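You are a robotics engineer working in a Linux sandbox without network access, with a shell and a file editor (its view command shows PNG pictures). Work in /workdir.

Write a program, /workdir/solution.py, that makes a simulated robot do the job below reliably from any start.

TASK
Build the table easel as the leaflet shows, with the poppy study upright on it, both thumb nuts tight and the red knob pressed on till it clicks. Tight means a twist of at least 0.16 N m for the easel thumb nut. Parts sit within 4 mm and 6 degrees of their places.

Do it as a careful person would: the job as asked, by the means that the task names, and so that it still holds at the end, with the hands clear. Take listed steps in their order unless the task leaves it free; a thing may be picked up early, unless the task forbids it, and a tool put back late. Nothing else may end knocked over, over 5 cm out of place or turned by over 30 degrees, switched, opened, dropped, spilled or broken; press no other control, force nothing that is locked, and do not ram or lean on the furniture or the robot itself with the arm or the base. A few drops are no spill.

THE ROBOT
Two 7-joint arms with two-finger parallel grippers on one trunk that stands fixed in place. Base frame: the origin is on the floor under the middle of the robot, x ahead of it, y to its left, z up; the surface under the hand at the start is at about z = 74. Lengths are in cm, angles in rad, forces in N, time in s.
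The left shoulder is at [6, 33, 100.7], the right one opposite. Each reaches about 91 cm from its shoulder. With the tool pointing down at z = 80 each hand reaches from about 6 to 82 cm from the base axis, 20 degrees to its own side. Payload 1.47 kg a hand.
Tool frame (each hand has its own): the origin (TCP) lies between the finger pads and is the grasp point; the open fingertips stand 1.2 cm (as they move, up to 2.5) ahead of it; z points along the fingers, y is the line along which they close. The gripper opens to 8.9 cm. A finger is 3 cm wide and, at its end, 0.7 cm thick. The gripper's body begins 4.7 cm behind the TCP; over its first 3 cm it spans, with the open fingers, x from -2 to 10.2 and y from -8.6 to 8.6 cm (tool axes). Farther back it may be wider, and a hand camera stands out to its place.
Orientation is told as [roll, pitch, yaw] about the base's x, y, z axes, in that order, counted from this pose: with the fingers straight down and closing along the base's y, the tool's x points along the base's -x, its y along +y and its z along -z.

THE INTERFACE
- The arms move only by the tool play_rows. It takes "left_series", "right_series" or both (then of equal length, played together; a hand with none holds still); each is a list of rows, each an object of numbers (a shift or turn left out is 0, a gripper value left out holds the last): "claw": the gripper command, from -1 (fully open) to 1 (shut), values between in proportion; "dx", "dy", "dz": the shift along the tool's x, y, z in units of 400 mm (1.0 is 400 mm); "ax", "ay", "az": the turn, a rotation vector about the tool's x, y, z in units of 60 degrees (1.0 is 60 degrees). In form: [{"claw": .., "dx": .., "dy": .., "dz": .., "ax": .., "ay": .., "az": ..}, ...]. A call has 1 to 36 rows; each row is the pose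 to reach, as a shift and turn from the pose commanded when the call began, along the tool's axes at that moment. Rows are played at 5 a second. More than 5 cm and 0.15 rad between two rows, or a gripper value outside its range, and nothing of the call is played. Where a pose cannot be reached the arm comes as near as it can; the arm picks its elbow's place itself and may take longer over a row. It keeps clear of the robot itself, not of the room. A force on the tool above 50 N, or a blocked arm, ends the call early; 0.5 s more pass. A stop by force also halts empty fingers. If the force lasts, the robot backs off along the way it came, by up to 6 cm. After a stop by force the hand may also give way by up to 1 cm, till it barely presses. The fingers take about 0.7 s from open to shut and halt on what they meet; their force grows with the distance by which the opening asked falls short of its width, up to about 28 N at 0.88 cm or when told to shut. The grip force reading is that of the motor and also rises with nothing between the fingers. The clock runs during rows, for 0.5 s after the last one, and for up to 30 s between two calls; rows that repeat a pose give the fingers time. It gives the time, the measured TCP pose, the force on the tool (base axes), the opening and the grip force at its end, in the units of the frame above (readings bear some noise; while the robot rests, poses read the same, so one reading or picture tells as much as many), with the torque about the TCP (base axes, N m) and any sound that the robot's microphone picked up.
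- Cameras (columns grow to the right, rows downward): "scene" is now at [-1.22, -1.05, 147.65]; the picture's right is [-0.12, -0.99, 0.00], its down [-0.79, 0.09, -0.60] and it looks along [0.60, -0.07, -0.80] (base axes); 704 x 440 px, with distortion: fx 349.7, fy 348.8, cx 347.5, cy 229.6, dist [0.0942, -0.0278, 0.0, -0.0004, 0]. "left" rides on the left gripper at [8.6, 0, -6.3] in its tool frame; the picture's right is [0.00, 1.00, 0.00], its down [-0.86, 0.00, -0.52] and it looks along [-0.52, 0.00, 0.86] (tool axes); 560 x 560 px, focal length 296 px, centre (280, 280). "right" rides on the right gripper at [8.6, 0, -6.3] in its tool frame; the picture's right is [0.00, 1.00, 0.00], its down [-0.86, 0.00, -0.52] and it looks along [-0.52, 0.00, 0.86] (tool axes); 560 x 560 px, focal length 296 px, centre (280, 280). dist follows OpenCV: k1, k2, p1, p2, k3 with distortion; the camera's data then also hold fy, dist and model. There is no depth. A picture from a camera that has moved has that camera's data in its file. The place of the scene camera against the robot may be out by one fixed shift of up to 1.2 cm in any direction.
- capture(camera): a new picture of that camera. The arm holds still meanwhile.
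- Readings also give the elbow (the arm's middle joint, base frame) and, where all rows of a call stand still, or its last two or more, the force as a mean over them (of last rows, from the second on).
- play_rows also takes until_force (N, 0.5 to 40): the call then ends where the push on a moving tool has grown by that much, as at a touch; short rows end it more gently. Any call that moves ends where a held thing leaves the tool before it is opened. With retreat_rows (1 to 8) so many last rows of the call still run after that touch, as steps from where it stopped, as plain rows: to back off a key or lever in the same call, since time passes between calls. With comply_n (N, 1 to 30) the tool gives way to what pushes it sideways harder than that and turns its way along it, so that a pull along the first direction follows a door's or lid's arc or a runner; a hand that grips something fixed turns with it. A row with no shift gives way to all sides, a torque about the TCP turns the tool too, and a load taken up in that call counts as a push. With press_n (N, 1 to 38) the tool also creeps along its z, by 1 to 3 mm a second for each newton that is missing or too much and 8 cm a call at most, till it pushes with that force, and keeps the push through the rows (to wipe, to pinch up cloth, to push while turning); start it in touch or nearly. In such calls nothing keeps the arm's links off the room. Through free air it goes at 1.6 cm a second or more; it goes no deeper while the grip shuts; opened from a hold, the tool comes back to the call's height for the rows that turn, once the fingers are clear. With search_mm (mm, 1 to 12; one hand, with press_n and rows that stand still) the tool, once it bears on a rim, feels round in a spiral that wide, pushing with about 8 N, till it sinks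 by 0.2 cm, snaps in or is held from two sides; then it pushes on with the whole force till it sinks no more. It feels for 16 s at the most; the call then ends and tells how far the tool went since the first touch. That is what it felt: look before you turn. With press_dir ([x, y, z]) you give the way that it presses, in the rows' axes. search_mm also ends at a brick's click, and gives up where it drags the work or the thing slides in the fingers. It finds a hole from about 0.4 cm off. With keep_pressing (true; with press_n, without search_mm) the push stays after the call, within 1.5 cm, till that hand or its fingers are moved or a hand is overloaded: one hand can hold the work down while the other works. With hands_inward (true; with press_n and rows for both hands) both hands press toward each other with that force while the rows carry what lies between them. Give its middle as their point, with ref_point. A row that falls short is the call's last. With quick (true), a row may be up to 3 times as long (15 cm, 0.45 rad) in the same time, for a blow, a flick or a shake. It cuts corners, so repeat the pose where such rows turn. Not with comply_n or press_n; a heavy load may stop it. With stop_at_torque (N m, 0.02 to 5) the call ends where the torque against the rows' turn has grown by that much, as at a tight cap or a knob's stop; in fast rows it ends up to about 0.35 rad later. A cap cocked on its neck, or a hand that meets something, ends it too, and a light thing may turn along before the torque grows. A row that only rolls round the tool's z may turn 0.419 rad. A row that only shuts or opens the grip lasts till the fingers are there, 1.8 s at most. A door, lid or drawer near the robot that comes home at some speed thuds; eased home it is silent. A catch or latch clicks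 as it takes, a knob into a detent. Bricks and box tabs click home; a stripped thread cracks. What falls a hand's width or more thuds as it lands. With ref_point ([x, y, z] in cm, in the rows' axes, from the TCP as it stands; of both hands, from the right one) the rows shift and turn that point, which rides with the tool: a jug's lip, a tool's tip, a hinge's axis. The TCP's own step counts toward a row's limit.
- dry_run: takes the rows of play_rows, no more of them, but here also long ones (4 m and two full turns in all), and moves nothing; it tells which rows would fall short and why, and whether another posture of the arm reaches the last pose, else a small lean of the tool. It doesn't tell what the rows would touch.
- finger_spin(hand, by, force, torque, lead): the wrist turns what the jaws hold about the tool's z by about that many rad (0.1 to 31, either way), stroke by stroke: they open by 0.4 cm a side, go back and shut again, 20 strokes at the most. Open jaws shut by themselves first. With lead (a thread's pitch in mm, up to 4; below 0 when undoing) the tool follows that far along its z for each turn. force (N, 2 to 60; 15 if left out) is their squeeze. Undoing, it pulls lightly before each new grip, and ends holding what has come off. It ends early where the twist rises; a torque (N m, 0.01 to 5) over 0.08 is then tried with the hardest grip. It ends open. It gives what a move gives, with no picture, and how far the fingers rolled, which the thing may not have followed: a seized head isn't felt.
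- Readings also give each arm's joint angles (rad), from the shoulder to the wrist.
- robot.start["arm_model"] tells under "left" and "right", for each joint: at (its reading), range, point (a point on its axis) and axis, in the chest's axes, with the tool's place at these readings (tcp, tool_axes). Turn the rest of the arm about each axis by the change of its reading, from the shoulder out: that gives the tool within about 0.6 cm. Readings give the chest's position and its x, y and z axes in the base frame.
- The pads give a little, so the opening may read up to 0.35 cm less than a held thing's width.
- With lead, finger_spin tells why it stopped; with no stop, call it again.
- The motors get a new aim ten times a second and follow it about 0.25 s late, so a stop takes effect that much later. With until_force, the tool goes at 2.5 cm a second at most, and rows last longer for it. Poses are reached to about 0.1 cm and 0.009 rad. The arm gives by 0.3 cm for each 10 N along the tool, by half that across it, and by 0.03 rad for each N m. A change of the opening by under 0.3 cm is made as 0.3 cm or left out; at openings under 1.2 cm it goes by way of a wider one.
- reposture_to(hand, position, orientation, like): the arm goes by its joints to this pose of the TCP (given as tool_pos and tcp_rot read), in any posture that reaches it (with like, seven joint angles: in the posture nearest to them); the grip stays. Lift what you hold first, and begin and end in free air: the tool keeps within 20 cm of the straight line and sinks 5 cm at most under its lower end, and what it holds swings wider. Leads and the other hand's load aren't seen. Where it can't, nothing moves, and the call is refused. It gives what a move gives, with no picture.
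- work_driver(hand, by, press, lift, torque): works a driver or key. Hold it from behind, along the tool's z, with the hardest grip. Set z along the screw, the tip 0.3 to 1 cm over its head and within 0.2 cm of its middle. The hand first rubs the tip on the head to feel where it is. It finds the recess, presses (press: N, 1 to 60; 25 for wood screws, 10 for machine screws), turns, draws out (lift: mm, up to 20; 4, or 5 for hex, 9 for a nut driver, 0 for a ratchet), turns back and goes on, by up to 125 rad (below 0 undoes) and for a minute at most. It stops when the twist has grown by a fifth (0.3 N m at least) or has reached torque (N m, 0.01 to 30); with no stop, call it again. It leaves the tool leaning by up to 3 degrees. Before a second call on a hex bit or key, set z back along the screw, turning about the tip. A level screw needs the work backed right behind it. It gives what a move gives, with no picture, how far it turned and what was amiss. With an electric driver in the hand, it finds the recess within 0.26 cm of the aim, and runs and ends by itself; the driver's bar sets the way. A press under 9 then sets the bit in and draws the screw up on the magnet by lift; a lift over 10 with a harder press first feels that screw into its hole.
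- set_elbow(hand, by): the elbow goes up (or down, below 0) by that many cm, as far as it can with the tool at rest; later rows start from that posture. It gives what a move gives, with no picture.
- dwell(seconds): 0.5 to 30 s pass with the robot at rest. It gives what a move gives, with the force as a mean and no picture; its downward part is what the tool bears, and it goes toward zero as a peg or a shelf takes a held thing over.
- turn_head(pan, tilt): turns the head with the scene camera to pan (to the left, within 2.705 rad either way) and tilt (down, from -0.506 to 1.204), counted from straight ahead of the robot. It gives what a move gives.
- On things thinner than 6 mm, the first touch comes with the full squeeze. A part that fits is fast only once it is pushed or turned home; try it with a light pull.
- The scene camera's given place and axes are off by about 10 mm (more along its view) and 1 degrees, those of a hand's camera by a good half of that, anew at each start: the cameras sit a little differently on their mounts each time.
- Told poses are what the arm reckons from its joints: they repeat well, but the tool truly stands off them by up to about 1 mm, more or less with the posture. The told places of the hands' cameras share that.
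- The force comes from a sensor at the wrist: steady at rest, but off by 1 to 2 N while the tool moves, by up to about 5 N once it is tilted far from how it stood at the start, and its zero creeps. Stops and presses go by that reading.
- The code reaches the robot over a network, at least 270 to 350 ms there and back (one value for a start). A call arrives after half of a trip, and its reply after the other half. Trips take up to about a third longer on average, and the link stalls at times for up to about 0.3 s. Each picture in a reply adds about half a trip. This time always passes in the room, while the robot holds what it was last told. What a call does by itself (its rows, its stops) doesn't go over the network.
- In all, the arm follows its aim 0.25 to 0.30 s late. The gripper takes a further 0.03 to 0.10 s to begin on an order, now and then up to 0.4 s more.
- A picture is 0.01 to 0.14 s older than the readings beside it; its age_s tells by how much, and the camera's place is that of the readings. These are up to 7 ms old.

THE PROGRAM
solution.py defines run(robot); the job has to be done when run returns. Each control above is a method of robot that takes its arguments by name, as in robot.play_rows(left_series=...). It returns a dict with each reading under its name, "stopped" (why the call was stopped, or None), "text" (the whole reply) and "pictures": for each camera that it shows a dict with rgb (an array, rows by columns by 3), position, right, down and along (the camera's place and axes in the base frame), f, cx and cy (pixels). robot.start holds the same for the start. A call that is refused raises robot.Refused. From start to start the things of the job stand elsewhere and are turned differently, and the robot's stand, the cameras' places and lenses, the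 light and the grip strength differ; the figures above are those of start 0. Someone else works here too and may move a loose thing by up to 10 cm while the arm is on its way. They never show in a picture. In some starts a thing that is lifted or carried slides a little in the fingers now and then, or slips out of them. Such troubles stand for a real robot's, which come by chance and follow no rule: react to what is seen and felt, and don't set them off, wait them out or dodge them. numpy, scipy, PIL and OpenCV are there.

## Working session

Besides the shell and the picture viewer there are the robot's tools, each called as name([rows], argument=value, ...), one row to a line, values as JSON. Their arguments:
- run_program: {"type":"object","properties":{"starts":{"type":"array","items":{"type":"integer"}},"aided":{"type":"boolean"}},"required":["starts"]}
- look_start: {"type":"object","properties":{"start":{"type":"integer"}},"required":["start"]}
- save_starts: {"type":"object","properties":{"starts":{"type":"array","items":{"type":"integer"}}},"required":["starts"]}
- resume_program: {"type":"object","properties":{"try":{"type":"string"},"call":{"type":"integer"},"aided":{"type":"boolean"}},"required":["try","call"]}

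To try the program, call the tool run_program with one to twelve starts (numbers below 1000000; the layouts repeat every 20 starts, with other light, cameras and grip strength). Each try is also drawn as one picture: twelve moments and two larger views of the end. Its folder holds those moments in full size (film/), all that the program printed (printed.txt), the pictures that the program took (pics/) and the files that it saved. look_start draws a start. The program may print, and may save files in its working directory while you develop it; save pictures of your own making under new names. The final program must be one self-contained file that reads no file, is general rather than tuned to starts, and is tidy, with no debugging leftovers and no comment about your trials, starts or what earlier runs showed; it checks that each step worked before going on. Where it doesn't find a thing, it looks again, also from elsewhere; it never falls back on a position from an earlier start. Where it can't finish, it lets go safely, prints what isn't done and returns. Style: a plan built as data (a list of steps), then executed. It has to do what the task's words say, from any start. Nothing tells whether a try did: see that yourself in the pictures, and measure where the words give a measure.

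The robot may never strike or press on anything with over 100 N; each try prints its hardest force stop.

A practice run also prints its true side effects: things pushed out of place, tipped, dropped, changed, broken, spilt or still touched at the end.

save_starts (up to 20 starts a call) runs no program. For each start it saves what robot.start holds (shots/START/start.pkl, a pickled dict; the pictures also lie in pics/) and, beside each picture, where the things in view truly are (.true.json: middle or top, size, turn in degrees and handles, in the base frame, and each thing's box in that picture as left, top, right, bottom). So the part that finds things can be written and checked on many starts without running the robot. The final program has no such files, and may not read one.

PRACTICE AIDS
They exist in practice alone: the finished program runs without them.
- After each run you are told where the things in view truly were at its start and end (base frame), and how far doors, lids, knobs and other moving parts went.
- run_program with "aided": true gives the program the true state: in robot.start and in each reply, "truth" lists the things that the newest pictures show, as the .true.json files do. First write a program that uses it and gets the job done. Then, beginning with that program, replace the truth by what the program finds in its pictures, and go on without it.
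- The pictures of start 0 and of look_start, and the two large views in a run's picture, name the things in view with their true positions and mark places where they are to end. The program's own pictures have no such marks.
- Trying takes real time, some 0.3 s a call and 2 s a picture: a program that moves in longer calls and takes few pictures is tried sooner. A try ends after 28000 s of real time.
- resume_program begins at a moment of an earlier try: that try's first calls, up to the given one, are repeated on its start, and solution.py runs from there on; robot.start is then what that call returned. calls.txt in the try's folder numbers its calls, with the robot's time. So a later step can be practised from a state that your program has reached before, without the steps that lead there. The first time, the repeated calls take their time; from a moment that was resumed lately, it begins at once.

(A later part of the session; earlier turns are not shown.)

```bash
cd /workdir; cat > z1.py <<'E'
import sys,re,glob
from dev import *
from scipy.spatial.transform import Rotation
DOWN=np.diag([-1.,1,-1])
for d in sorted(glob.glob('runs/01[5-9]_*')):
    o={e[0]:e for e in log(d)}; ms=[]; side=None; g=''
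    for l in open(d+'/dbg.txt'):
        w=l.split()
        if len(w)<3 or not w[0].isdigit(): continue
        if w[2]=='grasp': side=w[4]; g=w[3]+w[5]; first=True
        if w[2]=='measured': ms.append((w[0],re.findall(r'\[(\w+) \[([\d ]+)\] ([\d.]+)\]',l)[0]))
        if w[2:4]==['in','hand']:
            v=np.array([float(x) for x in re.findall(r'-?\d+\.\d*(?:e-?\d+)?',l[l.index('['):])])
            mine=[m[1] for m in ms if m[0]==w[0]]; ms=[]
            if np.linalg.norm(v[:3])>.17 or np.linalg.norm(v[3:])>.045:
                n=max(k for k in o if k<=int(w[0]) and isinstance(o[k][3],dict) and side+'_tcp_rot' in o[k][3])
                R=Rotation.from_euler('xyz',o[n][3][side+'_tcp_rot']).as_matrix()@DOWN
                print(d[5:],w[0],g,side[0],'first' if first else '     ',v.round(2),'g',(-R[2]).round(1),mine[0][1],[m[2][:4] for m in mine])
            first=False
E
python3 z1.py | cut -c1-170 | awk '{k=$1 $3; c[k]++; if (c[k]<=2) print}' | head -120
```

```text
016_start20 382 rail0 r       [ 0.    0.09 -0.04 -0.    0.04  0.  ] g [ 0. -0.  1.] 201 190 ['0.92']
016_start20 385 rail0 r       [-0.01  0.09 -0.03  0.    0.05  0.  ] g [0.1 0.  1. ] 201 212 ['0.98']
016_start21 146 brace0 l       [ 0.17 -0.08 -0.13 -0.01  0.   -0.  ] g [ 0.4 -0.   0.9] 60 62 ['0.82']
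016_start21 190 brace0 l       [ 0.13 -0.1  -0.13 -0.01  0.    0.01] g [0.4 0.  0.9] 58 74 ['0.87']
016_start25 110 upright0 l       [ 0.2  -0.    0.01 -0.    0.   -0.  ] g [-1.   0.   0.3] 198 114 ['0.60', '0.61', '0.62']
016_start25 281 ledge1 r first [ 0.33 -0.03 -0.35 -0.03  0.01 -0.  ] g [-0.  0.  1.] 407 ['0.82']
016_start25 287 ledge1 r       [ 0.33 -0.01 -0.37 -0.02  0.    0.  ] g [0. 0. 1.] 383 284 ['0.93']
016_start25 352 rail3 r first [ 0.25  0.08 -0.46 -0.   -0.   -0.  ] g [-0. -0.  1.] 147 ['0.92']
016_start25 359 rail3 r       [ 0.27  0.07 -0.51 -0.01  0.   -0.  ] g [-0.  0.  1.] 140 197 ['0.91']
016_start25 471 nut0 r first [ 0.    0.   -0.32 -0.   -0.04  0.  ] g [0. 0. 1.] 50 ['0.54', '0.74']
016_start25 477 nut0 r       [ 0.31 -0.01 -0.33  0.    0.02  0.  ] g [-0.  0.  1.] 57 21 ['0.59', '0.77']
016_start25 501 study9 r       [ 0.2   0.04 -0.02  0.    0.01 -0.01] g [-0.   0.1  1. ] 113 97 ['0.78']
016_start25 504 study9 r       [ 0.07  0.02 -0.21 -0.    0.01 -0.  ] g [0. 0. 1.] 116 129 ['0.87']
016_start25 564 knob0 r first [ 0.35  0.01 -0.58  0.    0.01 -0.  ] g [0. 0. 1.] 61 ['0.52', '0.75']
016_start25 589 knob0 r       [ 0.17 -0.   -0.24  0.    0.02 -0.  ] g [0. 0. 1.] 61 6 ['0.62', '0.70', '0.65']
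016_start25 645 pot1 r first [ 0.36  0.04 -0.62  0.   -0.02  0.  ] g [-0.6  0.   0.8] 136 ['0.60', '1.00']
016_start25 660 pot1 r first [ 0.37  0.02 -0.6   0.   -0.01  0.  ] g [-0.6  0.   0.8] 136 ['0.60', '0.98']
016_start28 374 rail0 l       [ 0.04  0.02 -0.09 -0.01  0.08  0.  ] g [ 0. -0.  1.] 207 208 ['0.75']
016_start28 377 rail0 l       [-0.16  0.02 -0.17 -0.03  0.18  0.  ] g [0.1 0.  1. ] 203 208 ['0.49', '0.95']
016_start30 102 upright3 l first [-0.16  0.06 -0.    0.    0.    0.  ] g [ 0.3 -0.   1. ] 170 ['0.81']
016_start30 331 mast0 l       [-0.44 -0.02 -0.02  0.01  0.06  0.01] g [-1.  -0.   0.3] 153 92 ['0.62', '0.73', '0.78']
016_start32 25 ledge0 l first [ 0.14 -0.09 -0.06 -0.02  0.01  0.  ] g [0. 0. 1.] 498 ['0.81']
016_start37 245 pin0 l       [ 0.35 -0.03 -0.3   0.   -0.08  0.  ] g [0.3 0.7 0.6] 29 31 ['0.39', '0.53', '0.56']
016_start37 248 pin0 l       [-0.16 -0.02  0.18  0.    0.08  0.  ] g [0.3 0.6 0.7] 27 30 ['0.42', '0.64', '0.70']
016_start37 278 ledge4 r       [-0.08 -0.07  0.16  0.02  0.16  0.01] g [-0.  0.  1.] 463 505 ['0.43', '0.85']
016_start37 281 ledge4 r       [ 0.2  -0.1   0.1  -0.01 -0.01  0.01] g [ 0.2 -0.   1. ] 460 464 ['0.21', '0.22', '0.20']
016_start37 324 ledge3 l       [0.03 0.07 0.39 0.01 0.   0.01] g [-0.  0.  1.] 550 147 ['0.82']
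016_start37 327 ledge3 l       [-0.12  0.08  1.03 -0.06 -0.33 -0.01] g [-0. -0.  1.] 542 189 ['0.29', '0.42', '0.78']
016_start38 122 brace0 l       [ 0.19 -0.01 -0.09 -0.01 -0.   -0.  ] g [0.4 0.  0.9] 54 59 ['0.89']
016_start38 128 brace0 l       [ 0.18  0.01 -0.09 -0.01 -0.    0.  ] g [0.4 0.  0.9] 54 26 ['0.83']
016_start39 286 mast0 l       [-0.2   0.04  0.05 -0.   -0.02  0.  ] g [-1.  -0.   0.2] 147 124 ['0.96']
019_start40 193 brace0 l       [ 0.06  0.1  -0.13  0.02  0.    0.  ] g [ 0.4 -0.   0.9] 50 86 ['0.89']
019_start40 223 pin0 r       [-0.1  -0.01  0.02 -0.    0.06 -0.  ] g [0.3 0.7 0.6] 28 21 ['0.69', '0.86']
019_start41 184 brace0 l       [ 0.08 -0.05 -0.16 -0.01  0.01  0.  ] g [0.4 0.  0.9] 52 81 ['0.86']
019_start41 260 ledge0 l       [-0.03 -0.13  0.08 -0.    0.06 -0.  ] g [-0.2 -0.   1. ] 501 445 ['0.94', '0.95']
019_start41 280 mast0 l first [-0.01 -0.17  0.06  0.   -0.01 -0.  ] g [ 0.3 -0.   1. ] 149 ['1.00']
019_start41 292 mast0 l       [ 0.02 -0.17  0.05  0.01 -0.01 -0.  ] g [-1.  -0.   0.3] 155 149 ['0.84']
019_start43 110 brace0 l       [ 0.24  0.03  0.06  0.   -0.01  0.  ] g [ 0.4 -0.   0.9] 47 0 ['0.93']
019_start43 113 brace0 l       [ 0.22  0.03  0.07  0.   -0.01 -0.  ] g [ 0.4 -0.   0.9] 50 13 ['0.89']
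019_start43 439 nut0 r       [ 0.12 -0.02 -0.16 -0.   -0.01  0.  ] g [-0. -0.  1.] 59 11 ['0.63', '0.75']
019_start44 41 ledge1 l       [-0.02  0.01  0.12 -0.01  0.08  0.  ] g [-0.2  0.   1. ] 524 ['0.71', '0.88']
019_start44 306 ledge0 l       [-0.07 -0.02  0.09  0.01  0.04 -0.  ] g [-0.2 -0.   1. ] 524 300 ['0.80']
019_start45 343 mast3 l       [ 0.05  0.07 -0.18 -0.   -0.02  0.  ] g [-1.   0.   0.2] 177 106 ['0.86']
019_start45 471 nut0 r first [0.12 0.06 0.1  0.   0.   0.  ] g [-0.  0.  1.] 57 ['0.74']
019_start45 477 nut0 r       [ 0.07  0.07  0.16 -0.    0.    0.  ] g [ 0. -0.  1.] 59 23 ['0.67', '0.64', '0.63']
019_start45 500 study0 r       [ 0.2  -0.01  0.17 -0.   -0.04 -0.  ] g [-0.  -0.1  1. ] 129 131 ['0.87']
019_start45 524 clamp6 l       [-0.4   0.04 -0.05  0.    0.    0.01] g [-0.  0.  1.] 137 37 ['0.91']
019_start45 543 knob0 r first [ 0.25  0.02 -0.23 -0.   -0.04  0.  ] g [0. 0. 1.] 79 ['0.56', '0.77']
019_start45 613 knob0 r       [-0.19  0.16 -0.13  0.    0.    0.  ] g [-0.1  0.   1. ] 77 13 ['0.29', '0.36', '0.39']
019_start46 29 ledge1 l       [0.02 0.06 0.05 0.01 0.05 0.  ] g [-0.2 -0.   1. ] 483 ['0.99']
019_start46 169 brace0 l       [ 0.12  0.02 -0.13 -0.01  0.01 -0.  ] g [0.4 0.  0.9] 50 64 ['0.92']
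019_start46 246 pin0 r       [-0.16  0.01  0.04  0.    0.06  0.  ] g [ 0.4 -0.4  0.8] 24 13 ['0.49', '0.95']
019_start46 284 pin0 r       [ 0.09 -0.01 -0.07  0.    0.06  0.  ] g [ 0.4 -0.   0.9] 29 34 ['0.71', '0.83']
019_start46 371 mast0 l       [-0.18  0.01  0.06 -0.01 -0.    0.  ] g [-1.  -0.   0.3] 153 156 ['0.76']
019_start46 467 washer0 l       [-0.17  0.05 -0.02  0.   -0.    0.  ] g [-0. -0.  1.] 44 9 ['0.98']
019_start46 541 study0 r       [ 0.22 -0.06 -0.   -0.01  0.01 -0.01] g [-0.  -0.1  1. ] 146 104 ['0.69', '0.69', '0.68']
019_start46 544 study0 r       [ 0.27  0.    0.02 -0.01  0.01 -0.01] g [ 0.  -0.1  1. ] 128 157 ['0.81']
019_start47 334 rail0 r       [-0.11  0.   -0.15  0.    0.   -0.  ] g [-0.  0.  1.] 225 164 ['0.93']
019_start48 65 upright0 l       [-0.3  -0.01  0.05 -0.    0.    0.  ] g [-1.  -0.   0.3] 211 18 ['0.82']
019_start48 164 brace0 l       [ 0.12 -0.01 -0.17  0.01  0.   -0.  ] g [ 0.4 -0.   0.9] 53 88 ['0.87']
019_start48 167 brace0 l       [ 0.11 -0.02 -0.16  0.    0.   -0.  ] g [ 0.4 -0.   0.9] 49 33 ['0.88']
019_start49 175 brace0 l       [ 0.06 -0.01  0.2   0.01 -0.02 -0.01] g [ 0.4 -0.   0.9] 48 81 ['0.76']
019_start49 178 brace0 l       [ 0.02 -0.02  0.22 -0.   -0.01 -0.01] g [ 0.4 -0.   0.9] 51 33 ['0.77']
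019_start50 65 upright5 l       [-0.01  0.03 -0.18  0.    0.   -0.  ] g [-0.9 -0.   0.4] 145 108 ['0.85']
019_start50 117 brace0 l       [ 0.05  0.   -0.16  0.   -0.01 -0.  ] g [ 0.4 -0.   0.9] 46 88 ['0.94']
019_start50 120 brace0 l       [ 0.05 -0.02 -0.16 -0.   -0.    0.01] g [0.4 0.  0.9] 48 31 ['0.95']
019_start51 150 brace0 l       [ 0.04  0.04 -0.18 -0.01  0.01  0.01] g [ 0.4 -0.   0.9] 48 78 ['0.87']
```

```bash
cd /workdir; cat sh.py; cat y4.py; cat src/b_shapes.py; ./lg.sh 019_start43 "STEP right thumb" 30 | cut -c1-200
```

```text
"""sh.py rundir n [n...] : overlays of measurement numbers (show.pkl) -> v/s.png ; options -s scale -f (full frame)"""
from dev import *
a=sys.argv[1:]; scale=3; full='-f' in a; a=[x for x in a if x!='-f']; raw='-r' in a; a=[x for x in a if x!='-r']; box=None
if '-s' in a: i=a.index('-s'); scale=float(a[i+1]); del a[i:i+2]
if '-b' in a: i=a.index('-b'); box=int(a[i+1]); del a[i:i+2]
ims=[];labs=[]
for x in a:
    if not x.lstrip('c').isdigit():
        d=x if x.startswith('runs') else 'runs/'+x; L={e[0]:e for e in log(d)}; S={}
        if os.path.exists(d+'/show.pkl'):
            f=open(d+'/show.pkl','rb')
            while 1:
                try: n,o=pickle.load(f); S[n]=o
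                except Exception: break
        continue
    for call,ss in (S[int(x)] if x.isdigit() else [(int(x[1:]),[])]):
        im=cv2.imread(L[call][3]['file']); im=cv2.resize(im,None,fx=scale,fy=scale,interpolation=cv2.INTER_CUBIC); im=(255*(im/255.)**.8).astype(np.uint8).copy()
        for px,miss,trust in ss if not raw else []:
            for p,m,t in zip(px,miss,trust): cv2.circle(im,tuple(np.round(((p+.5)*scale-.5)*16).astype(int)),14,(0,255,0) if abs(m)<1.2 and t>.3 else (0,0,255),-1,cv2.LINE_AA,4)
        if not ss and x.isdigit() and not full: continue
        if ss and not full:
            p=ss[0][0]; lo=p.min(0)-35; hi=p.max(0)+35
            if box: c=(lo+hi)/2; lo=c-box/2; hi=c+box/2
            lo=(np.maximum(lo,0)*scale).astype(int); hi=(hi*scale).astype(int); im=im[lo[1]:hi[1],lo[0]:hi[0]]
        ims.append(im); labs.append(f'{d[5:]} #{x} c{call}')
tile(ims,'v/s.png',1700,labs)
from rp import *
import rp; rp.VERB[0]=0
from scipy.optimize import minimize
def mk(p):
    r0,z1,r2,z2,r3,z3,r4,z4=p
    s=Shape().lathe((r0,0),(r0,z1),(r2,z2),(r3,z3),(r4,z4)).ring(0*Z,-Z,0.32,hole=True)
    for r,a,b in ((.6,.03,2.0),(.72,1.25,1.85),(.3,0.03,2.25)):
        for t in (0,PI/4): s.core+=Boxes.of(((-r,-r,a),(r,r,b))).at(turn(Z,t))
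    return s
sets=[]
def add(run,state,calls,T=None,level=True):
    r=Replay(run); b=r.state(state); th=b.scene.every('knob')[0]
    sets.append(([r.view(c) for c in calls],th.T if T is None else T,level,b.scene.boxes([th],'core')))
for s in (41,45,46,47):
    L=[l.split() for l in open(f'runs/019_start{s}/dbg.txt')]; i=[k for k,w in enumerate(L) if w[2:4]==['grasp','knob']][0]
    calls=[int(w[0]) for w in L[i:i+9] if w[2] in('measured','still')][:2]; add(f'019_start{s}','top_clamp',sorted(set(calls)))
r=Replay('019_start44'); b=r.state('top_clamp'); th=b.scene.every('knob')[0]
views=[r.view(c) for c in (595,601,603,605)]
p0=[.87,1.0,1.05,1.3,1.1,1.7,.5,2.3]; sh=mk(p0); best=(0,None)
rs=np.random.default_rng(0)
for k in range(60):
    yaw=rs.uniform(0,2*PI); g=Guess(shift(51.45,15.05,75.05)@turn(Z,yaw)@turn(X,PI/2+rs.uniform(-.2,.5)),.15,.15); off=shift(0,0,-1.3)
    seen=[Sighting(v,sh,[g,off],v.robot) for v in views]; fit(seen,[g],[(g,g.cov)]); seen=[Sighting(v,sh,[g,off],v.robot) for v in views]; fit(seen,[g])
    if support(seen)>best[0]: best=(support(seen),g.T@off)
print(best[0],best[1].round(2)); sets.append((views,best[1],False,Boxes()))
def cost(p,show=False):
    sh=mk(p); tot=0
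    for views,T,level,cores in sets:
        g=Guess(T,(.2,.2,.03) if level else .2,.003 if level else .1); 
        seen=[Sighting(v,sh,[g],v.robot+cores) for v in views]; fit(seen,[g],[(g,g.cov)],reaches=(3,2,1.8))
        c=np.concatenate([s.trust*np.exp(-(s.miss/.8)**2) for s in seen]).mean(); tot+=c
        if show: print(round(c,2),round(support(seen),2),g.T[:3,3].round(2),g.T[2,2].round(2))
    return -tot
cost(p0,True)
res=minimize(cost,p0,method='Nelder-Mead',options=dict(maxfev=500,initial_simplex=np.vstack([p0,p0+.07*np.eye(8)])))
print(res.x.round(2),res.fun); cost(res.x,True)
# ---------------------------------------------------------------------------- shapes

def spread(n):
    """n numbers in 0..1 such that those under any limit lie evenly along the list."""
    return (np.arange(n) * 0.61803398875 + 0.3) % 1


class Shape:
    """What a thing looks like (edge points, round flanks) and the room that it takes (boxes)."""
    SPACING = 0.12

    def __init__(self):
        self.edges = np.zeros((0, 14))    # point, tangent, the two faces' normals, rank, spacing
        self.flanks = []
        self.marks = []
        self.hull = Boxes()
        self.core = Boxes()

    @property
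    def body(self):
        """The hull without pegs and studs."""
        volume = self.hull.half.prod(1)
        return self.hull[volume > 0.03 * volume.max()]

    def mark(self, colour, normal, *points):
        """Points that show a telling colour from the side of the normal."""
        self.marks.append((colour, np.array(points, float), normal))
        return self

    def _add(self, points, tangents, normal_a, normal_b, spacing):
        n = len(points)
        columns = [np.broadcast_to(v, (n, 3)) for v in (points, tangents, normal_a, normal_b)]
        self.edges = np.vstack([self.edges, np.column_stack(columns + [spread(n), [spacing] * n])])
        return self

    def line(self, a, b, normal_a, normal_b):
        a, b = np.asarray(a, float), np.asarray(b, float)
        length = np.linalg.norm(b - a)
        inset = min(0.12, length / 3) / length
        shares = np.linspace(inset, 1 - inset, max(1, int(length / self.SPACING) - 1))
        return self._add(a + shares[:, None] * (b - a), unit(b - a), normal_a, normal_b,
                         self.SPACING)

    def ring(self, middle, axis, radius, hole=False, faces=((1, 0), (0, 1))):
        """A round edge; faces gives its two faces' normals as (along the axis, outward)."""
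        n = max(24, int(2 * PI * radius / self.SPACING))
        a = (np.arange(n)[:, None] + 0.5) * 2 * PI / n
        u = unit(np.cross(axis, X if abs(axis[0]) < 0.5 else Y))
        out = np.cos(a) * u + np.sin(a) * np.cross(axis, u)
        normals = [unit(s * axis + r * out) for s, r in (((1, 0), (1, 0)) if hole else faces)]
        return self._add(middle + radius * out, np.cross(axis, out), *normals, 2 * PI * radius / n)

    def window(self, x, y, z, half_x, half_y, side=1):
        """The rim of an oblong hole in a level face."""
        c = [(x + i * half_x, y + j * half_y, z) for i, j in ((-1, -1), (1, -1), (1, 1), (-1, 1))]
        for k in range(4):
            self.line(c[k - 1], c[k], side * Z, np.cross(Z, unit(np.subtract(c[k], c[k - 1]))))
        return self

    def prism(self, outline, axis, lo, hi, ends=(True, True)):
        """A counter-clockwise outline, drawn out along x (outline in y, z) or z (in x, y)."""
        u, v, w = (Y, Z, X) if axis == "x" else (X, Y, Z)
        corners = np.array([a * u + b * v for a, b in outline])
        sides = np.roll(corners, -1, 0) - corners
        normals = unit(np.cross(sides, w))
        for k, corner in enumerate(corners):
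            for level, face in itertools.compress(((lo, -w), (hi, w)), ends):
                self.line(corner + level * w, corner + sides[k] + level * w, normals[k], face)
            if np.cross(normals[k - 1], normals[k]) @ w > 0.55:
                self.line(corner + lo * w, corner + hi * w, normals[k - 1], normals[k])
        return self

    def solid(self, lo, hi):
        self.hull += Boxes.of((lo, hi))
        self.core += Boxes.of((lo, hi)).grown(-0.03)
        return self

    def slab(self, lo, hi, *holes):
        """A solid with oblong holes (x, y, half x, half y) through it, in their order along x."""
        ends = [lo[0], *(x + side * half for x, _, half, _ in holes for side in (-1, 1)), hi[0]]
        pieces = [((a, lo[1], lo[2]), (b, hi[1], hi[2])) for a, b in zip(ends[::2], ends[1::2])]
        for x, y, half_x, half_y in holes:
            self.window(x, y, lo[2], half_x, half_y, -1).window(x, y, hi[2], half_x, half_y)
            pieces += [((x - half_x - 0.1, a, lo[2]), (x + half_x + 0.1, b, hi[2]))
                       for a, b in ((lo[1], y - half_y), (y + half_y, hi[1]))]
        self.hull += Boxes.of((lo, hi))
        self.core += Boxes.of(*pieces).grown(-0.03)
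        return self

    def block(self, lo, hi):
        outline = [(lo[0], lo[1]), (hi[0], lo[1]), (hi[0], hi[1]), (lo[0], hi[1])]
        return self.prism(outline, "z", lo[2], hi[2]).solid(lo, hi)

    def rod(self, radius, lo, hi, axis=Z, ends=(True, True)):
        """A cylinder about an axis through the origin."""
        for level, side in itertools.compress(((lo, -axis), (hi, axis)), ends):
            self.ring(level * axis, side, radius)
        return self.cone((radius, lo), (radius, hi), axis)

    def cone(self, bottom, top, axis=Z):
        """A round flank between two pairs of radius and height."""
        (below, lo), (above, hi) = bottom, top
        self.flanks.append((lo * axis, hi * axis, below, above))
        upright, radius = SAME if axis[2] else turn(X, -PI / 2), (below + above) / 2
        for angle in np.arange(4) * PI / 4 if radius > 1.5 else (0, PI / 2):
            wide, narrow = radius * np.array((0.97, 0.4) if radius > 1.5 else (1.0, 0.65))
            self.hull += Boxes.of(((-wide, -narrow, lo), (wide, narrow, hi))).at(
                upright @ turn(Z, angle))
        inner = 0.68 * min(below, above)
        self.core += Boxes.of(((-inner, -inner, lo + 0.03), (inner, inner, hi - 0.03))).at(upright)
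        return self

    def outline(self, eye, spacing):
        """Points and tangents of the edges that face the eye, about spacing (rad) apart."""
        e = self.edges
        sight = eye - e[:, :3]
        distance = np.linalg.norm(sight, axis=1)
        facing = np.maximum((e[:, 6:9] * sight).sum(1), (e[:, 9:12] * sight).sum(1)) / distance
        across = np.linalg.norm(np.cross(e[:, 3:6], sight), axis=1) / distance
        keep = (facing > 0.03) & (e[:, 12] * spacing < e[:, 13] * across / distance)
        points, tangents = [e[keep, :3]], [e[keep, 3:6]]
        for a, b, near, other in self.flanks:
            length = np.linalg.norm(b - a)
            axis = (b - a) / length
            height = (eye - a) @ axis
            out = eye - a - height * axis
            far, radius = np.linalg.norm(out), near + (other - near) * height / length
            if far > 1.2 * abs(radius):
                n = max(1, int(length * far / np.linalg.norm(eye - (a + b) / 2) ** 2 / spacing))
                for side in (-1, 1):
                    normal = (radius * out + side * np.sqrt(far ** 2 - radius ** 2)
                              * np.cross(axis, out)) / far ** 2
                    run = b - a + (other - near) * normal
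                    points.append(a + near * normal + (np.arange(n)[:, None] + 0.5) / n * run)
                    tangents.append(np.tile(unit(run), (n, 1)))
        points, tangents = np.vstack(points), np.vstack(tangents)
        keep = ~self.core.hide(points, eye)
        return points[keep], tangents[keep]


 394 656.2 ==== STEP right thumb nut
 394 656.2 grasp nut right 0 0.120 [ 49.17 -49.075 76.789]
 396 660.4 measured [[nut [53] 0.790]] 1.000 #93
 396 660.4 off by [0.090 0.000]
 399 666.1 still there 79 0.843 #94
 402 669.8 measured [[nut [61] 0.760]] 1.000 #95
 402 669.8 in hand [ 0.032 -0.031 -0.051 -0. -0.007 0. ]
 402 669.8 seating right 0.840 [0 0 4]
 406 679.6 viewpoints 113 31 [2.389 2.792 3.028]
 409 683.6 measured [[nut [61 10] 0.750] [upright [28 84] 0.860] [base [154 93] 0.960]] 1.000 #96
 409 683.6 in hand [ 0.037 -0.031 -0.05 -0.002 -0.002 0. ]
 409 683.6 line up [[0.012 -0.148 3.179]] [0.005 0.005 0. ]
 410 687.8 pushed -0.480 of -0.450
 412 687.8 measured [[nut [62 0] 0.780] [upright [27 77] 0.880] [base [121 92] 0.970]] 1.000 #97
 412 687.8 in hand [ 0.03 -0.032 -0.043 -0.001 -0.002 0. ]
 412 687.8 line up [[-0.018 -0.005 0.506]] [ 0.001 -0.001 0.001]
 413 692.6 right play_rows TOUCH 14 [-0.2 -0.3 0.7] opening 2.380
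 413 692.6 pushed 0.290 of 0.700
 414 755.5 SPIN [61.6 -8.47 96.56] 21.118 7 None
 415 830.1 right finger_spin the twist at the wrist rose to the torque asked for force [-0.1 -0.4 -0.1] opening 3.550
 415 830.1 SPIN [61.64 -8.52 96.3 ] 17.226 8 None
 419 832.8 measured [[nut [51 65] 0.800] [base [92 195] 0.960]] 1.000 #98
 419 832.8 seated right thumb nut [ 0.011 -0.019 -0.033 0.008 0.006 -0. ] share 0.797 0.500 True
 419 832.8 STATE right thumb nut
 419 832.8 ==== STEP left thumb nut
 419 832.8 grasp nut right 0 0.800 [ 39.597 -36.654 76.789]
 422 837.6 measured [[nut [53] 0.770]] 1.000 #99
 422 837.6 off by [0.044 0.000]
 425 842.2 still there 79 0.873 #100
 428 845.5 measured [[nut [59] 0.740]] 1.000 #101
```

```bash
cd /workdir; python3 sh.py 019_start43 93 94 95 96 98 -s 4 -b 110
```

```text
(no output)
```

View /workdir/v/s.png

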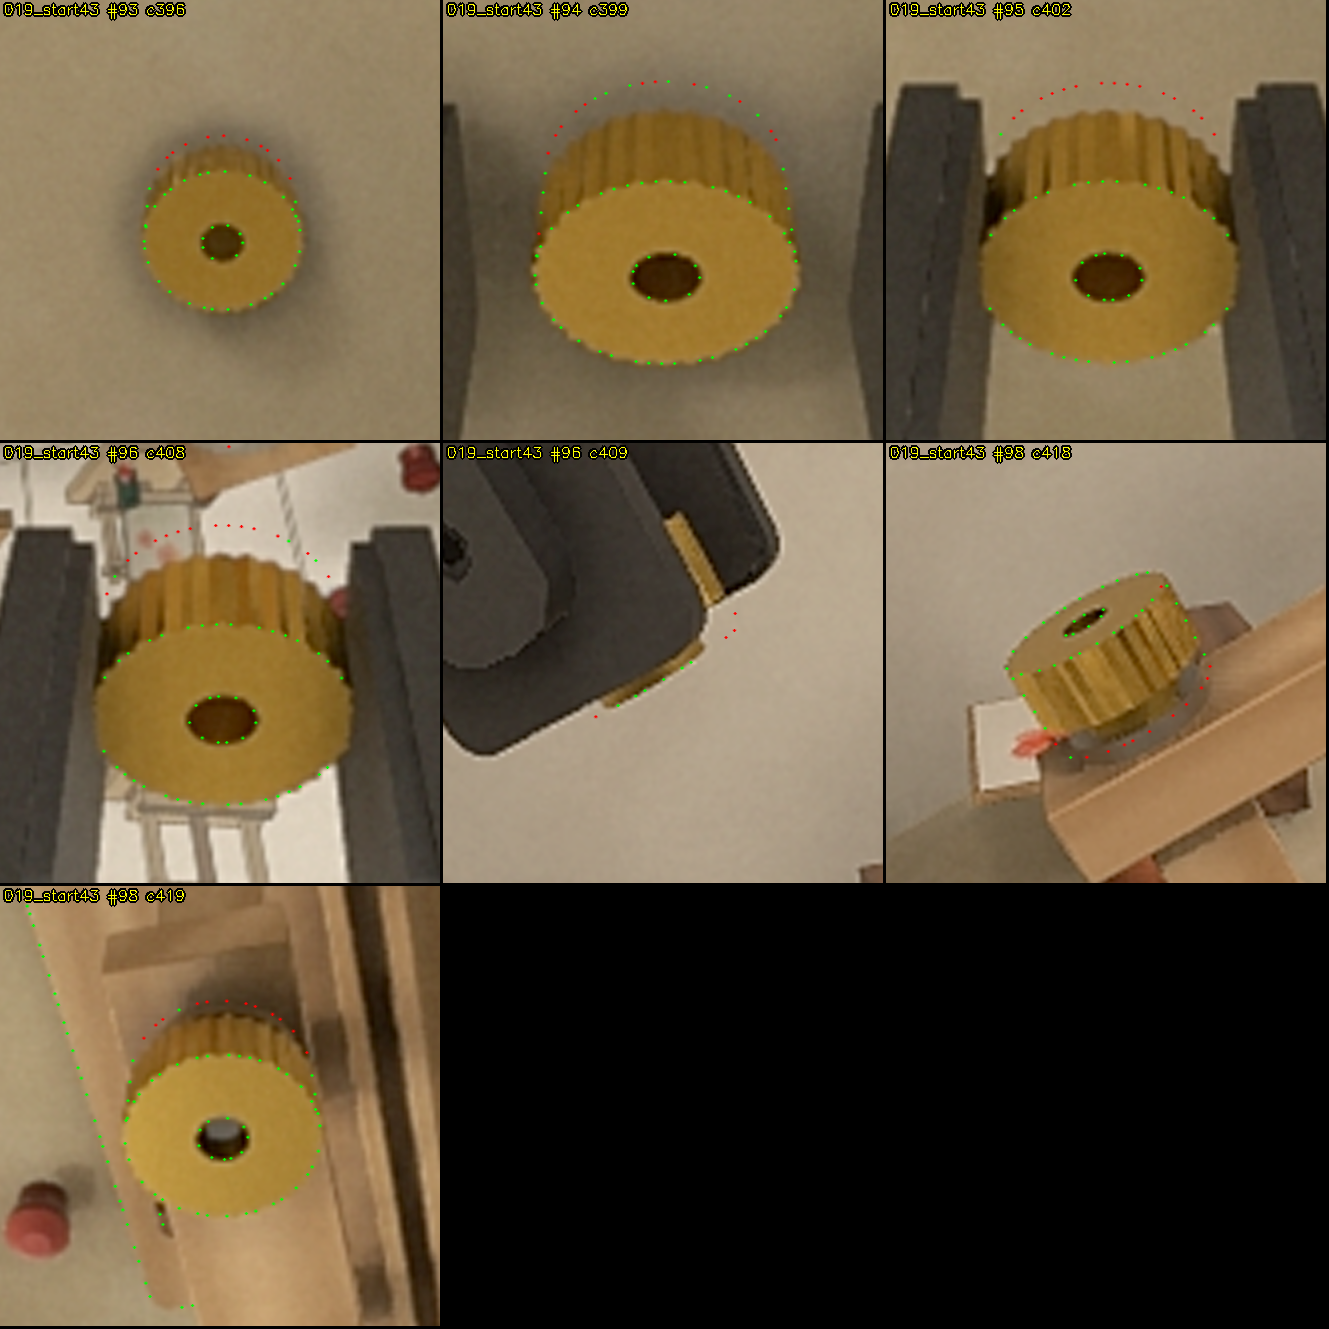

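```bash
cd /workdir; cat > z2.py <<'E'
from rp import *
import rp; rp.VERB[0]=0
from scipy.optimize import minimize
def mk(p):
    r,z1,z2,rc,bore=p
    s=Shape().rod(r,z1,z2).rod(rc,0,z1,ends=(True,False)).ring(0*Z,-Z,bore,hole=True).ring(z2*Z,Z,bore,hole=True)
    return s
sets=[]
for s in (41,43,44,45,46,47,50):
    L=[l.split() for l in open(f'runs/019_start{s}/dbg.txt')]
    r=Replay(f'019_start{s}'); b=r.state('left_thumb_nut')
    for name in ('right','left'):
        c=[int(w[0]) for w in L if w[2:5]==['seated',name,'thumb']][0]
        th=b.built[f'{name} thumb nut']
        sets.append(([r.view(c-1),r.view(c)],th.T,False,b.scene.boxes([th],'core')))
p0=[1.16,.4,1.3,.7,.3]
def cost(p,show=False):
    sh=mk(p); tot=0
    for views,T,level,cores in sets:
        g=Guess(T,.08,.02); 
        seen=[Sighting(v,sh,[g],v.robot+cores) for v in views]; fit(seen,[g],reaches=(3,2,1.8))
        c=np.concatenate([s.trust*np.exp(-(s.miss/.8)**2) for s in seen]).mean(); tot+=c
        if show: print(round(c,2),round(support(seen),2),to_twist(inv(T)@g.T).round(2))
    return -tot
print(cost(p0,True))
for k,vals in ((1,(.25,.3,.35,.4,.45,.5)),(3,(.5,.55,.6,.65,.7,.75,.8,.85)),(0,(1.12,1.14,1.16,1.18,1.2)),(4,(.26,.28,.3,.32,.34))):
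    sc=[]
    for v in vals:
        p=list(p0); p[k]=v; sc.append(-cost(p))
    print(k,dict(zip(vals,np.round(sc,2)))); p0[k]=vals[int(np.argmax(sc))]
print(p0,cost(p0,True))
E
time python3 z2.py
```

```text
0.72 0.88 [ 0.05 -0.18  0.02  0.    0.01  0.  ]
0.63 0.83 [-0.06  0.03 -0.07  0.01 -0.    0.  ]
0.72 0.88 [-0.08  0.   -0.05 -0.    0.   -0.  ]
0.77 0.9 [-0.04 -0.04 -0.05 -0.    0.01 -0.  ]
0.67 0.96 [-0.02 -0.01 -0.08 -0.01  0.   -0.  ]
0.76 0.94 [-0.02 -0.02 -0.03 -0.    0.    0.  ]
0.67 0.88 [-0.04  0.   -0.03  0.01 -0.   -0.  ]
0.72 0.92 [-0.05 -0.09 -0.08 -0.    0.01  0.  ]
0.55 0.86 [ 0.01 -0.03 -0.02  0.    0.   -0.  ]
0.72 0.95 [-0.02 -0.09 -0.07 -0.    0.01 -0.  ]
0.67 0.86 [-0.07  0.    0.    0.   -0.    0.  ]
0.8 0.94 [ 0.02  0.04  0.01 -0.    0.   -0.  ]
0.64 0.94 [ 0.05 -0.05 -0.13  0.   -0.    0.  ]
0.64 0.83 [ 0.06 -0.03 -0.03 -0.    0.01 -0.  ]
-9.672261230225237
1 {0.25: np.float64(8.57), 0.3: np.float64(9.1), 0.35: np.float64(9.75), 0.4: np.float64(9.67), 0.45: np.float64(8.91), 0.5: np.float64(8.23)}
3 {0.5: np.float64(10.11), 0.55: np.float64(10.13), 0.6: np.float64(10.05), 0.65: np.float64(9.95), 0.7: np.float64(9.75), 0.75: np.float64(9.48), 0.8: np.float64(9.19), 0.85: np.float64(9.11)}
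0 {1.12: np.float64(7.4), 1.14: np.float64(8.82), 1.16: np.float64(10.13), 1.18: np.float64(10.29), 1.2: np.float64(9.11)}
4 {0.26: np.float64(9.62), 0.28: np.float64(9.97), 0.3: np.float64(10.29), 0.32: np.float64(10.24), 0.34: np.float64(9.86)}
0.66 0.9 [ 0.07 -0.17  0.02 -0.    0.    0.  ]
0.77 0.93 [-0.07  0.07 -0.11  0.    0.   -0.  ]
0.75 0.96 [-0.08  0.01 -0.04  0.   -0.    0.  ]
0.79 0.96 [-0.03 -0.04 -0.05  0.   -0.01 -0.  ]
0.7 0.92 [-0.03 -0.01 -0.1   0.   -0.   -0.  ]
0.78 0.97 [-0.02 -0.01 -0.02  0.   -0.   -0.  ]
0.71 0.91 [-0.05 -0.01 -0.03 -0.01 -0.    0.  ]
0.8 0.97 [-0.05 -0.08 -0.08  0.   -0.01 -0.  ]
0.64 0.88 [ 0.02 -0.03 -0.01  0.01  0.01  0.  ]
0.76 0.96 [-0.02 -0.09 -0.08  0.   -0.   -0.  ]
0.7 0.91 [-0.08  0.01  0.01  0.   -0.   -0.  ]
0.77 0.95 [ 0.02  0.03 -0.    0.01 -0.01 -0.  ]
0.78 0.95 [ 0.03 -0.04 -0.12  0.01  0.01 -0.  ]
0.66 0.87 [ 0.06 -0.03 -0.03  0.    0.    0.  ]
[1.18, 0.35, 1.3, 0.55, 0.3] -10.28945317302111
real	0m3.981s
user	0m3.718s
sys	0m0.271s
```

```bash
cd /workdir; ls runs/019_start44 | head -20; cat runs/019_start44/printed.txt | tail -5; cat src/c_hand.py; ./lg.sh 019_start51 "STEP left washer" 40 | cut -c1-200; ./lg.sh 019_start49 "STEP ledge" 20 | cut -c1-200; sed -n 370,384p runs/019_start49/calls.txt | cut -c1-250
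```

```text
calls.txt
dbg.txt
film
film.png
log.pkl
pics
printed.txt
show.pkl
solution.py
state_base.pkl
state_cross_rail.pkl
state_ledge.pkl
state_left_brace.pkl
state_left_pin.pkl
state_left_thumb_nut.pkl
state_left_upright.pkl
state_left_washer.pkl
state_mast.pkl
state_poppy_study.pkl
state_right_brace.pkl
trouble: no hand can get at the knob
done up to top clamp t 1282.5 wall 3833
# ---------------------------------------------------------------------------- the gripper

DOWN = np.diag([-1.0, 1.0, -1.0])
CAMERA = shift(8.62, 0, -6.28) @ turn(Y, -0.5439) @ turn(Z, PI / 2)
WIDE_OPEN = 8.9
TIP_CORNER = 1.35
DRIFT = (0.08, 0.003)    # how far a tool truly stands off its told pose, in cm and rad


def finger_reach(opening):
    """How far the fingertips stand ahead of the TCP; they swing on 5.5 cm links."""
    return np.sqrt(5.5 ** 2 - (opening / 2 - 0.904) ** 2) - 2.954


def hand_boxes(opening):
    """The gripper in its tool frame: fingertips, pads, knuckles, body, and last the camera."""
    tip, pad = finger_reach(opening), opening / 2
    fingers = [((-wide, side * pad, tip - root), (wide, side * (pad + thick), tip - end))
               for wide, thick, root, end in ((TIP_CORNER, 0.65, 0.3, 0), (1.6, 0.65, 1.3, 0.3),
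                                              (1.6, 1.25, 3.7, 1.3), (1.3, 2.2, 5.0, 3.7))
               for side in (-1, 1)]
    links = 6 + 0.3 * opening
    return Boxes.of(*fingers, ((-1.3, -links, -9.5), (1.3, -pad, tip - 5)),
                    ((-1.3, pad, -9.5), (1.3, links, tip - 5)),
                    ((-2.1, -4, -7.7), (2.1, 4, -4.7)), ((-3.8, -5, -15), (3.8, 5, -7.7)),
                    ((-5.8, -3, -11.7), (-3.3, 3, -8)), ((-4.2, -4.2, -29), (4.2, 4.2, -15)),
                    ((3.5, -0.7, -12.5), (6.5, 0.7, -9.3)), ((6.5, -0.7, -10.5), (8.5, 0.7, -7.8)),
                    ((7.5, -1.5, -9.4), (11.0, 1.5, -5.8)))


 374 661.7 ==== STEP left washer
 374 661.7 grasp washer right 1 4.640 [ 35.788 -35.36 78.137]
 376 665.9 measured [[washer [45] 0.930]] 1.000 #110
 376 665.9 off by [0.109 0.000]
 379 671.0 still there 58 0.938 #111
 381 674.1 missed
 382 675.6 grasp washer right 1 5.630 [ 35.766 -35.254 78.141]
 385 678.2 measured [[washer [45] 0.930]] 1.000 #112
 385 678.2 off by [0.268 0.000]
 388 683.3 still there 58 0.897 #113
 390 686.8 missed
 398 706.2 relay washer
 398 706.2 TROUBLE no hand can get at the washer
 401 708.9 measured [[base [148 53] 0.930]] 1.000 #114
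 401 708.9 relay washer
 401 708.9 TROUBLE no hand can get at the washer
 403 708.9 measured [[base [148 56] 0.940]] 1.000 #115
 403 708.9 relay washer
 403 708.9 TROUBLE no hand can get at the washer
 405 708.9 measured [[base [149 56] 0.940]] 1.000 #116
 405 708.9 relay washer
 405 708.9 TROUBLE no hand can get at the washer
 407 708.9 measured [[base [149 56] 0.950]] 1.000 #117
 407 708.9 relay washer
 407 708.9 TROUBLE no hand can get at the washer
 407 708.9 GAVE UP Traceback (most recent call last):
<run_path>.Impasse: no hand can get at the washer

 370 608.0 ==== STEP ledge
 370 608.0 grasp ledge right 0 0.150 [46.012 20.238 76.79 ]
 374 615.1 measured [[ledge [445] 0.960]] 1.000 #104
 374 615.1 off by [0.181 0.004]
 377 620.1 still there 533 0.900 #105
 380 624.5 measured [[ledge [491] 0.910]] 1.000 #106
 380 624.5 in hand [-0.025 -0.036 -0.038 0.005 0.001 -0.001]
 380 624.5 seating right 0.350 [0 0 16]
 381 627.0 right reposture_to stopped (right hand): the held thing left the tool; the commanded pose is now the measured one force [2.4 0.1 2.9] opening 0.000
 381 627.0 TROUBLE the ledge slipped out of the fingers
 385 630.1 measured [[base [48 79] 0.950]] 1.000 #107
 418 714.9 TROUBLE the ledge cannot be found
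 420 714.9 measured [[base [109 143] 1.000]] 1.000 #108
 453 812.2 TROUBLE the ledge cannot be found
 455 812.2 measured [[base [107 147] 0.980]] 1.000 #109
 488 911.7 TROUBLE the ledge cannot be found
 490 911.7 measured [[base [110 147] 0.990]] 1.000 #110
 523 1011.9 TROUBLE the ledge cannot be found
 523 1011.9 GAVE UP Traceback (most recent call last):
<run_path>.Impasse: the ledge cannot be found
370 615.1 s reposture_to
371 615.5 s capture
372 617.3 s play_rows
373 620.1 s play_rows
374 620.4 s capture
375 622.6 s play_rows
376 624.5 s play_rows
377 624.8 s capture
378 627.0 s reposture_to
379 628.4 s play_rows
380 630.1 s play_rows
381 630.4 s capture
382 630.9 s capture
383 631.4 s capture
384 631.9 s capture
```

```bash
cd /workdir; grep -vE "^ *[0-9]+ +[0-9.]+ +(knob|nut|pin|washer|brace|beaker|pot|clamp|mast|upright|rail|ledge|tray|study|stand|leaflet) \[" runs/019_start42/dbg.txt | cut -c1-190 | sed -n 1,75p
```

```text
   1    1.4    left reposture_to None force [ 0.3  0.  -0.1] opening 8.880
   3    8.7    left reposture_to None force [0.2 0.3 0. ] opening 8.880
   5   12.2    left reposture_to None force [-0.4  0.  -0.3] opening 8.880
   7   19.7    right reposture_to None force [0.9 0.  0.3] opening 8.880
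   9   26.9    right reposture_to None force [ 0.4  0.1 -0.2] opening 8.880
  11   30.6    right reposture_to None force [-1.1  0.6 -0.9] opening 8.880
  12   30.6 base 0.601 [0.560 0.620 0.560 0.630 0.600 0.620]
  12   30.6 base 0.915 [0.400 0.990 1.000 0.920 0.960 1.000]
  13   33.8    right reposture_to None force [-0.7  0.5 -1. ] opening 8.880
  15   36.9    right reposture_to None force [ 0.2  0.2 -0.4] opening 8.880
  16   38.7    left reposture_to None force [-0.2 -0.1  0.1] opening 8.880
  17   38.7 base 0.635 [0.780 0.610 0.570 0.670 0.620 0.620 0.640 0.640]
  17   38.7 base 0.996 [0.990 0.990 1.000 0.960 1.000 1.000 1.000 1.000]
  17   38.7 missing []
  17   38.7 STATE stock
  17   38.7 ==== STEP base
  17   38.7 rehearsed [51.5 -7.   0. ] 11.700 [0.6 0.5 0.8 0.8 1.  0.9 0.1 0.5 0.1 1.  1.  0.8 0.7 0.5 0.3 0.1 1.2 0.7]
  17   38.7 rehearsed [56.5 -7.   0. ] 11.700 [0.6 0.5 0.8 0.8 0.9 0.9 0.2 0.5 0.1 1.  1.  0.8 0.7 0.5 0.3 0.1 1.2 0.7]
  17   38.7 rehearsed [ 51.5 -13.    0. ] 11.600 [0.5 0.4 0.8 0.8 1.1 0.9 0.2 0.5 0.1 1.  1.  0.8 0.7 0.5 0.3 0.1 1.2 0.7]
  17   38.7 rehearsed [49.   -7.    0.15] 11.300 [0.5 0.4 0.8 1.  0.9 0.9 0.2 0.4 0.1 1.  1.  0.7 0.7 0.5 0.3 0.1 1.2 0.7]
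  17   38.7 base track 3.630 [[54.976 -9.007 -0.584] [49.    -7.     0.15 ]]
  17   38.7 clearing ledge
  17   38.7 grasp ledge right 1 0.170 [42.879 -3.713 76.661]
  18   50.2    left reposture_to None force [-0.2  0.5  0. ] opening 8.880
  19   52.9    right reposture_to None force [ 0.3  0.7 -0.9] opening 8.880
  20   52.9 measured [[ledge [441] 0.940]] 1.000 #1
  20   52.9 off by [0.094 0.004]
  21   54.8    right play_rows None force [ 0.3  0.8 -0.7] opening 6.480
  22   57.7    right play_rows None force [ 0.6  0.8 -0.6] opening 6.480
  23   57.7 still there 483 0.944 #2
  24   60.3    right play_rows None force [-0.4  0.4  2.8] opening 5.080
  25   61.9    right play_rows None force [ 0.6  0.6 -1.6] opening 5.080
  26   61.9 measured [[ledge [444] 0.930]] 1.000 #3
  26   61.9 in hand [-0.016  0.052 -0.025 -0.007 -0.001  0.001]
  27   65.9    right reposture_to None force [-1.  -0.2 -1.3] opening 5.080
  28   69.0    right reposture_to None force [ 0.2  0.1 -1.5] opening 5.080
  29   69.0 measured [[ledge [433] 0.960]] 1.000 #4
  29   69.0 in hand [-0.04   0.06   0.019  0.01   0.039  0.003]
  30   71.6    right play_rows None force [ 0.3  0.5 -1.4] opening 5.080
  31   74.5    right play_rows None force [ 0.2  0.4 -0.9] opening 5.080
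  32   77.3    right play_rows stopped in row 10 (right hand): the force on the tool changed by as much as was asked; the commanded pose now lies on the row's line, as far along as the tool 
  33   78.7    right play_rows None force [ 0.4 -0.2  0. ] opening 6.520
  34   79.8    right play_rows None force [ 0.2 -0.2 -0.3] opening 6.520
  34   79.8 grasp base right 4 0.090 [53.596 -2.531 78.007]
  35   81.4    right play_rows None force [ 0.   0.1 -0.3] opening 8.880
  36   83.1    right reposture_to stopped (right hand): the force on the tool passed its limit at 50 N (the readings are from after the stop); the commanded pose is now the measured one forc
  36   83.1 TROUBLE the right arm was stopped on its way
  38   83.1 measured [[base [48 8] 0.350]] 1.000 #5
  38   83.1 measured [[base [46 8] 0.430]] 3.000 #6
  38   83.1 measured [[base [47 0] 0.980]] 9.000 #7
  38   83.1 base track 1.013 [[ 52.791 -10.715  -0.941] [ 49.     -7.      0.15 ]]
  38   83.1 clearing brace
  38   83.1 TROUBLE no hand can get at the brace
  40   83.1 measured [[base [45 1] 0.930]] 1.000 #8
  40   83.1 base track 1.012 [[ 52.792 -10.693  -0.942] [ 49.     -7.      0.15 ]]
  40   83.1 clearing brace
  40   83.1 TROUBLE no hand can get at the brace
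  42   83.1 measured [[base [45 1] 0.930]] 1.000 #9
  42   83.1 base track 1.012 [[ 52.789 -10.688  -0.943] [ 49.     -7.      0.15 ]]
  42   83.1 clearing brace
  42   83.1 TROUBLE no hand can get at the brace
  44   83.1 measured [[base [45 1] 0.930]] 1.000 #10
  44   83.1 base track 1.011 [[ 52.789 -10.681  -0.943] [ 49.     -7.      0.15 ]]
  44   83.1 clearing brace
  44   83.1 TROUBLE no hand can get at the brace
  44   83.1 GAVE UP Traceback (most recent call last):
  File "solution.py", line 2681, in run
    b.do(step); done = step.name; save_state(b, step.name)
    ~~~~^^^^^^
  File "solution.py", line 2588, in do
    raise Impasse(reason)
<run_path>.Impasse: no hand can get at the brace

  45   89.8    right reposture_to None force [ 0.5  0.7 -0.1] opening 8.880
```

```bash
cd /workdir; ./lg.sh 019_start48 "STEP left pin" 70 | cut -c1-200
```

```text
 199 333.6 ==== STEP left pin
 199 333.6 grasp pin left 0 0.760 [ 38.332 -17.729 77.595]
 201 337.6 measured [[pin [49] 0.930]] 1.000 #47
 201 337.6 off by [0.034 0.010]
 204 342.6 still there 44 0.727 #48
 207 346.2 measured [[pin [26] 0.770]] 1.000 #49
 207 346.2 in hand [-0.067 -0.031 -0.049 -0.001 -0.002 -0.001]
 207 346.2 seating left 2.010 [0 -6.400 0]
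 208 349.8 viewpoints 127 10 [1.727 1.808 1.849]
 211 353.1 measured [[pin [20 29] 1.000] [upright [18 127] 0.870] [base [241 185] 0.980]] 1.000 #50
 211 353.1 in hand [-0.028 0.019 -0.018 0. -0.006 0. ]
 211 353.1 line up [[0.010 -3.013 -0.031]] [0.003 0.002 0.002]
 212 356.5 pushed -0.390 of -0.450
 214 356.5 measured [[pin [25 25] 0.960] [upright [15 127] 0.920] [base [292 171] 0.980]] 1.000 #51
 214 356.5 in hand [-0.045 0.006 -0.008 -0.002 -0.006 -0.004]
 214 356.5 line up [[-0.016 -0.367 -0.023]] [-0. 0.002 0.004]
 215 361.1 left play_rows TOUCH 11 [ 0.7 -3.1 2.8] opening 0.810
 215 361.1 pushed 0.380 of 0.600
 216 363.1 pushed 0.410 of 0.700
 217 365.8 pushed 2.950 of 2.900
 218 367.8 pushed 3.430 of 3.400
 218 367.8 left -0.029
 223 372.3 measured [[pin [33 25] 0.340] [base [296 194] 0.280]] 1.000 #52
 223 372.3 measured [[pin [30 25] 0.360] [base [306 186] 0.310]] 3.000 #53
 223 372.3 measured [[pin [34 22] 0.320] [base [296 213] 0.380]] 9.000 #54
 223 372.3 seated left pin [-0.03 -0.015 -0.005 0.008 0. 0.004] share 0.338 0.500 True
 223 372.3 viewpoints 180 29 [8.142 8.744 8.79 ]
 226 377.2 measured [[pin [30 25 34] 0.350] [base [275 191 249] 0.270]] 1.000 #55
 226 377.2 measured [[pin [6 25 21] 0.330] [base [286 212 251] 0.390]] 3.000 #56
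 226 377.2 measured [[pin [35 20 21] 0.350] [base [293 212 262] 0.350]] 9.000 #57
 226 377.2 seated left pin [-0.012 -0.016 0.11 -0.005 -0. 0.007] share 0.349 0.500 True
 226 377.2 viewpoints 241 31 [6.004 6.36 6.674]
 230 385.8 measured [[pin [28 25 34 42] 0.220] [base [294 183 248 282] 0.220]] 1.000 #58
 230 385.8 measured [[pin [30 25 31 43] 0.250] [base [283 209 256 311] 0.280]] 3.000 #59
 230 385.8 measured [[pin [28 15 26 30] 0.350] [base [289 209 272 309] 0.290]] 9.000 #60
 230 385.8 seated left pin [-0.023 -0.062 0.029 0.006 -0. -0.005] share 0.217 0.500 True
 230 385.8 TROUBLE the pin is not in its place
 232 385.8 measured [[base [291 244] 0.240]] 1.000 #61
 232 385.8 measured [[base [324 259] 0.320]] 3.000 #62
 232 385.8 measured [[base [325 265] 0.250]] 9.000 #63
 240 400.6 found again: base [54.565 -5.618 74.016] [ 0. -0.005 1. ] True
 240 400.6 measured [[stand [0 0 62 60 38] 0.900]] 1.000 #64
 240 400.6 measured [[study [0 0 12 26 1] 0.900]] 1.000 #65
 240 400.6 measured [[tray [62 39 133 83 128] 0.890]] 1.000 #66
 240 400.6 measured [[washer [0 0 19 5 20] 1.000]] 1.000 #67
 240 400.6 measured [[washer [0 0 18 0 18] 0.940]] 1.000 #68
 240 400.6 measured [[ledge [289 288 262 288 225] 0.900]] 1.000 #69
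 240 400.6 measured [[rail [19 0 107 70 110] 0.970]] 1.000 #70
 240 400.6 measured [[mast [166 119 44 70 51] 0.990]] 1.000 #71
 240 400.6 measured [[pot [0 0 0 20 14] 0.790]] 1.000 #72
 240 400.6 measured [[beaker [0 0 0 46 52] 0.880]] 1.000 #73
 240 400.6 measured [[knob [0 0 31 17 29] 0.850]] 1.000 #74
 240 400.6 measured [[nut [0 0 8 0 20] 0.790]] 1.000 #75
 248 415.6 found again: pin [47.589 -3.557 77.201] [-0.9 -0.001 -0.436] False
 248 415.6 measured [[base [313 198 190 167 198] 0.970]] 1.000 #76
 248 415.6 measured [[stand [0 38 63 61 35] 0.910]] 1.000 #77
 248 415.6 measured [[study [0 2 12 27 1] 0.710]] 1.000 #78
 248 415.6 measured [[study [0 3 12 27 2] 0.760]] 3.000 #79
 248 415.6 measured [[tray [62 128 132 84 128] 0.920]] 1.000 #80
 248 415.6 measured [[washer [0 19 17 6 19] 1.000]] 1.000 #81
 248 415.6 measured [[washer [0 18 18 0 18] 0.960]] 1.000 #82
 248 415.6 measured [[ledge [291 226 261 288 226] 0.900]] 1.000 #83
 248 415.6 measured [[rail [19 110 107 70 110] 0.970]] 1.000 #84
 248 415.6 measured [[mast [167 51 44 70 53] 0.960]] 1.000 #85
 248 415.6 measured [[pot [0 14 0 22 12] 0.850]] 1.000 #86
 248 415.6 measured [[beaker [0 52 0 46 52] 0.890]] 1.000 #87
 248 415.6 measured [[knob [0 29 31 17 29] 0.880]] 1.000 #88
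 248 415.6 measured [[nut [0 20 8 0 20] 0.790]] 1.000 #89
 248 415.6 base track 0.076 [[54.283 -6.297 -0.42 ] [54. -7. -0.3 ]]
 249 421.7 grasp base right 9 1.590 [65.554 -6.27 78.024]
```

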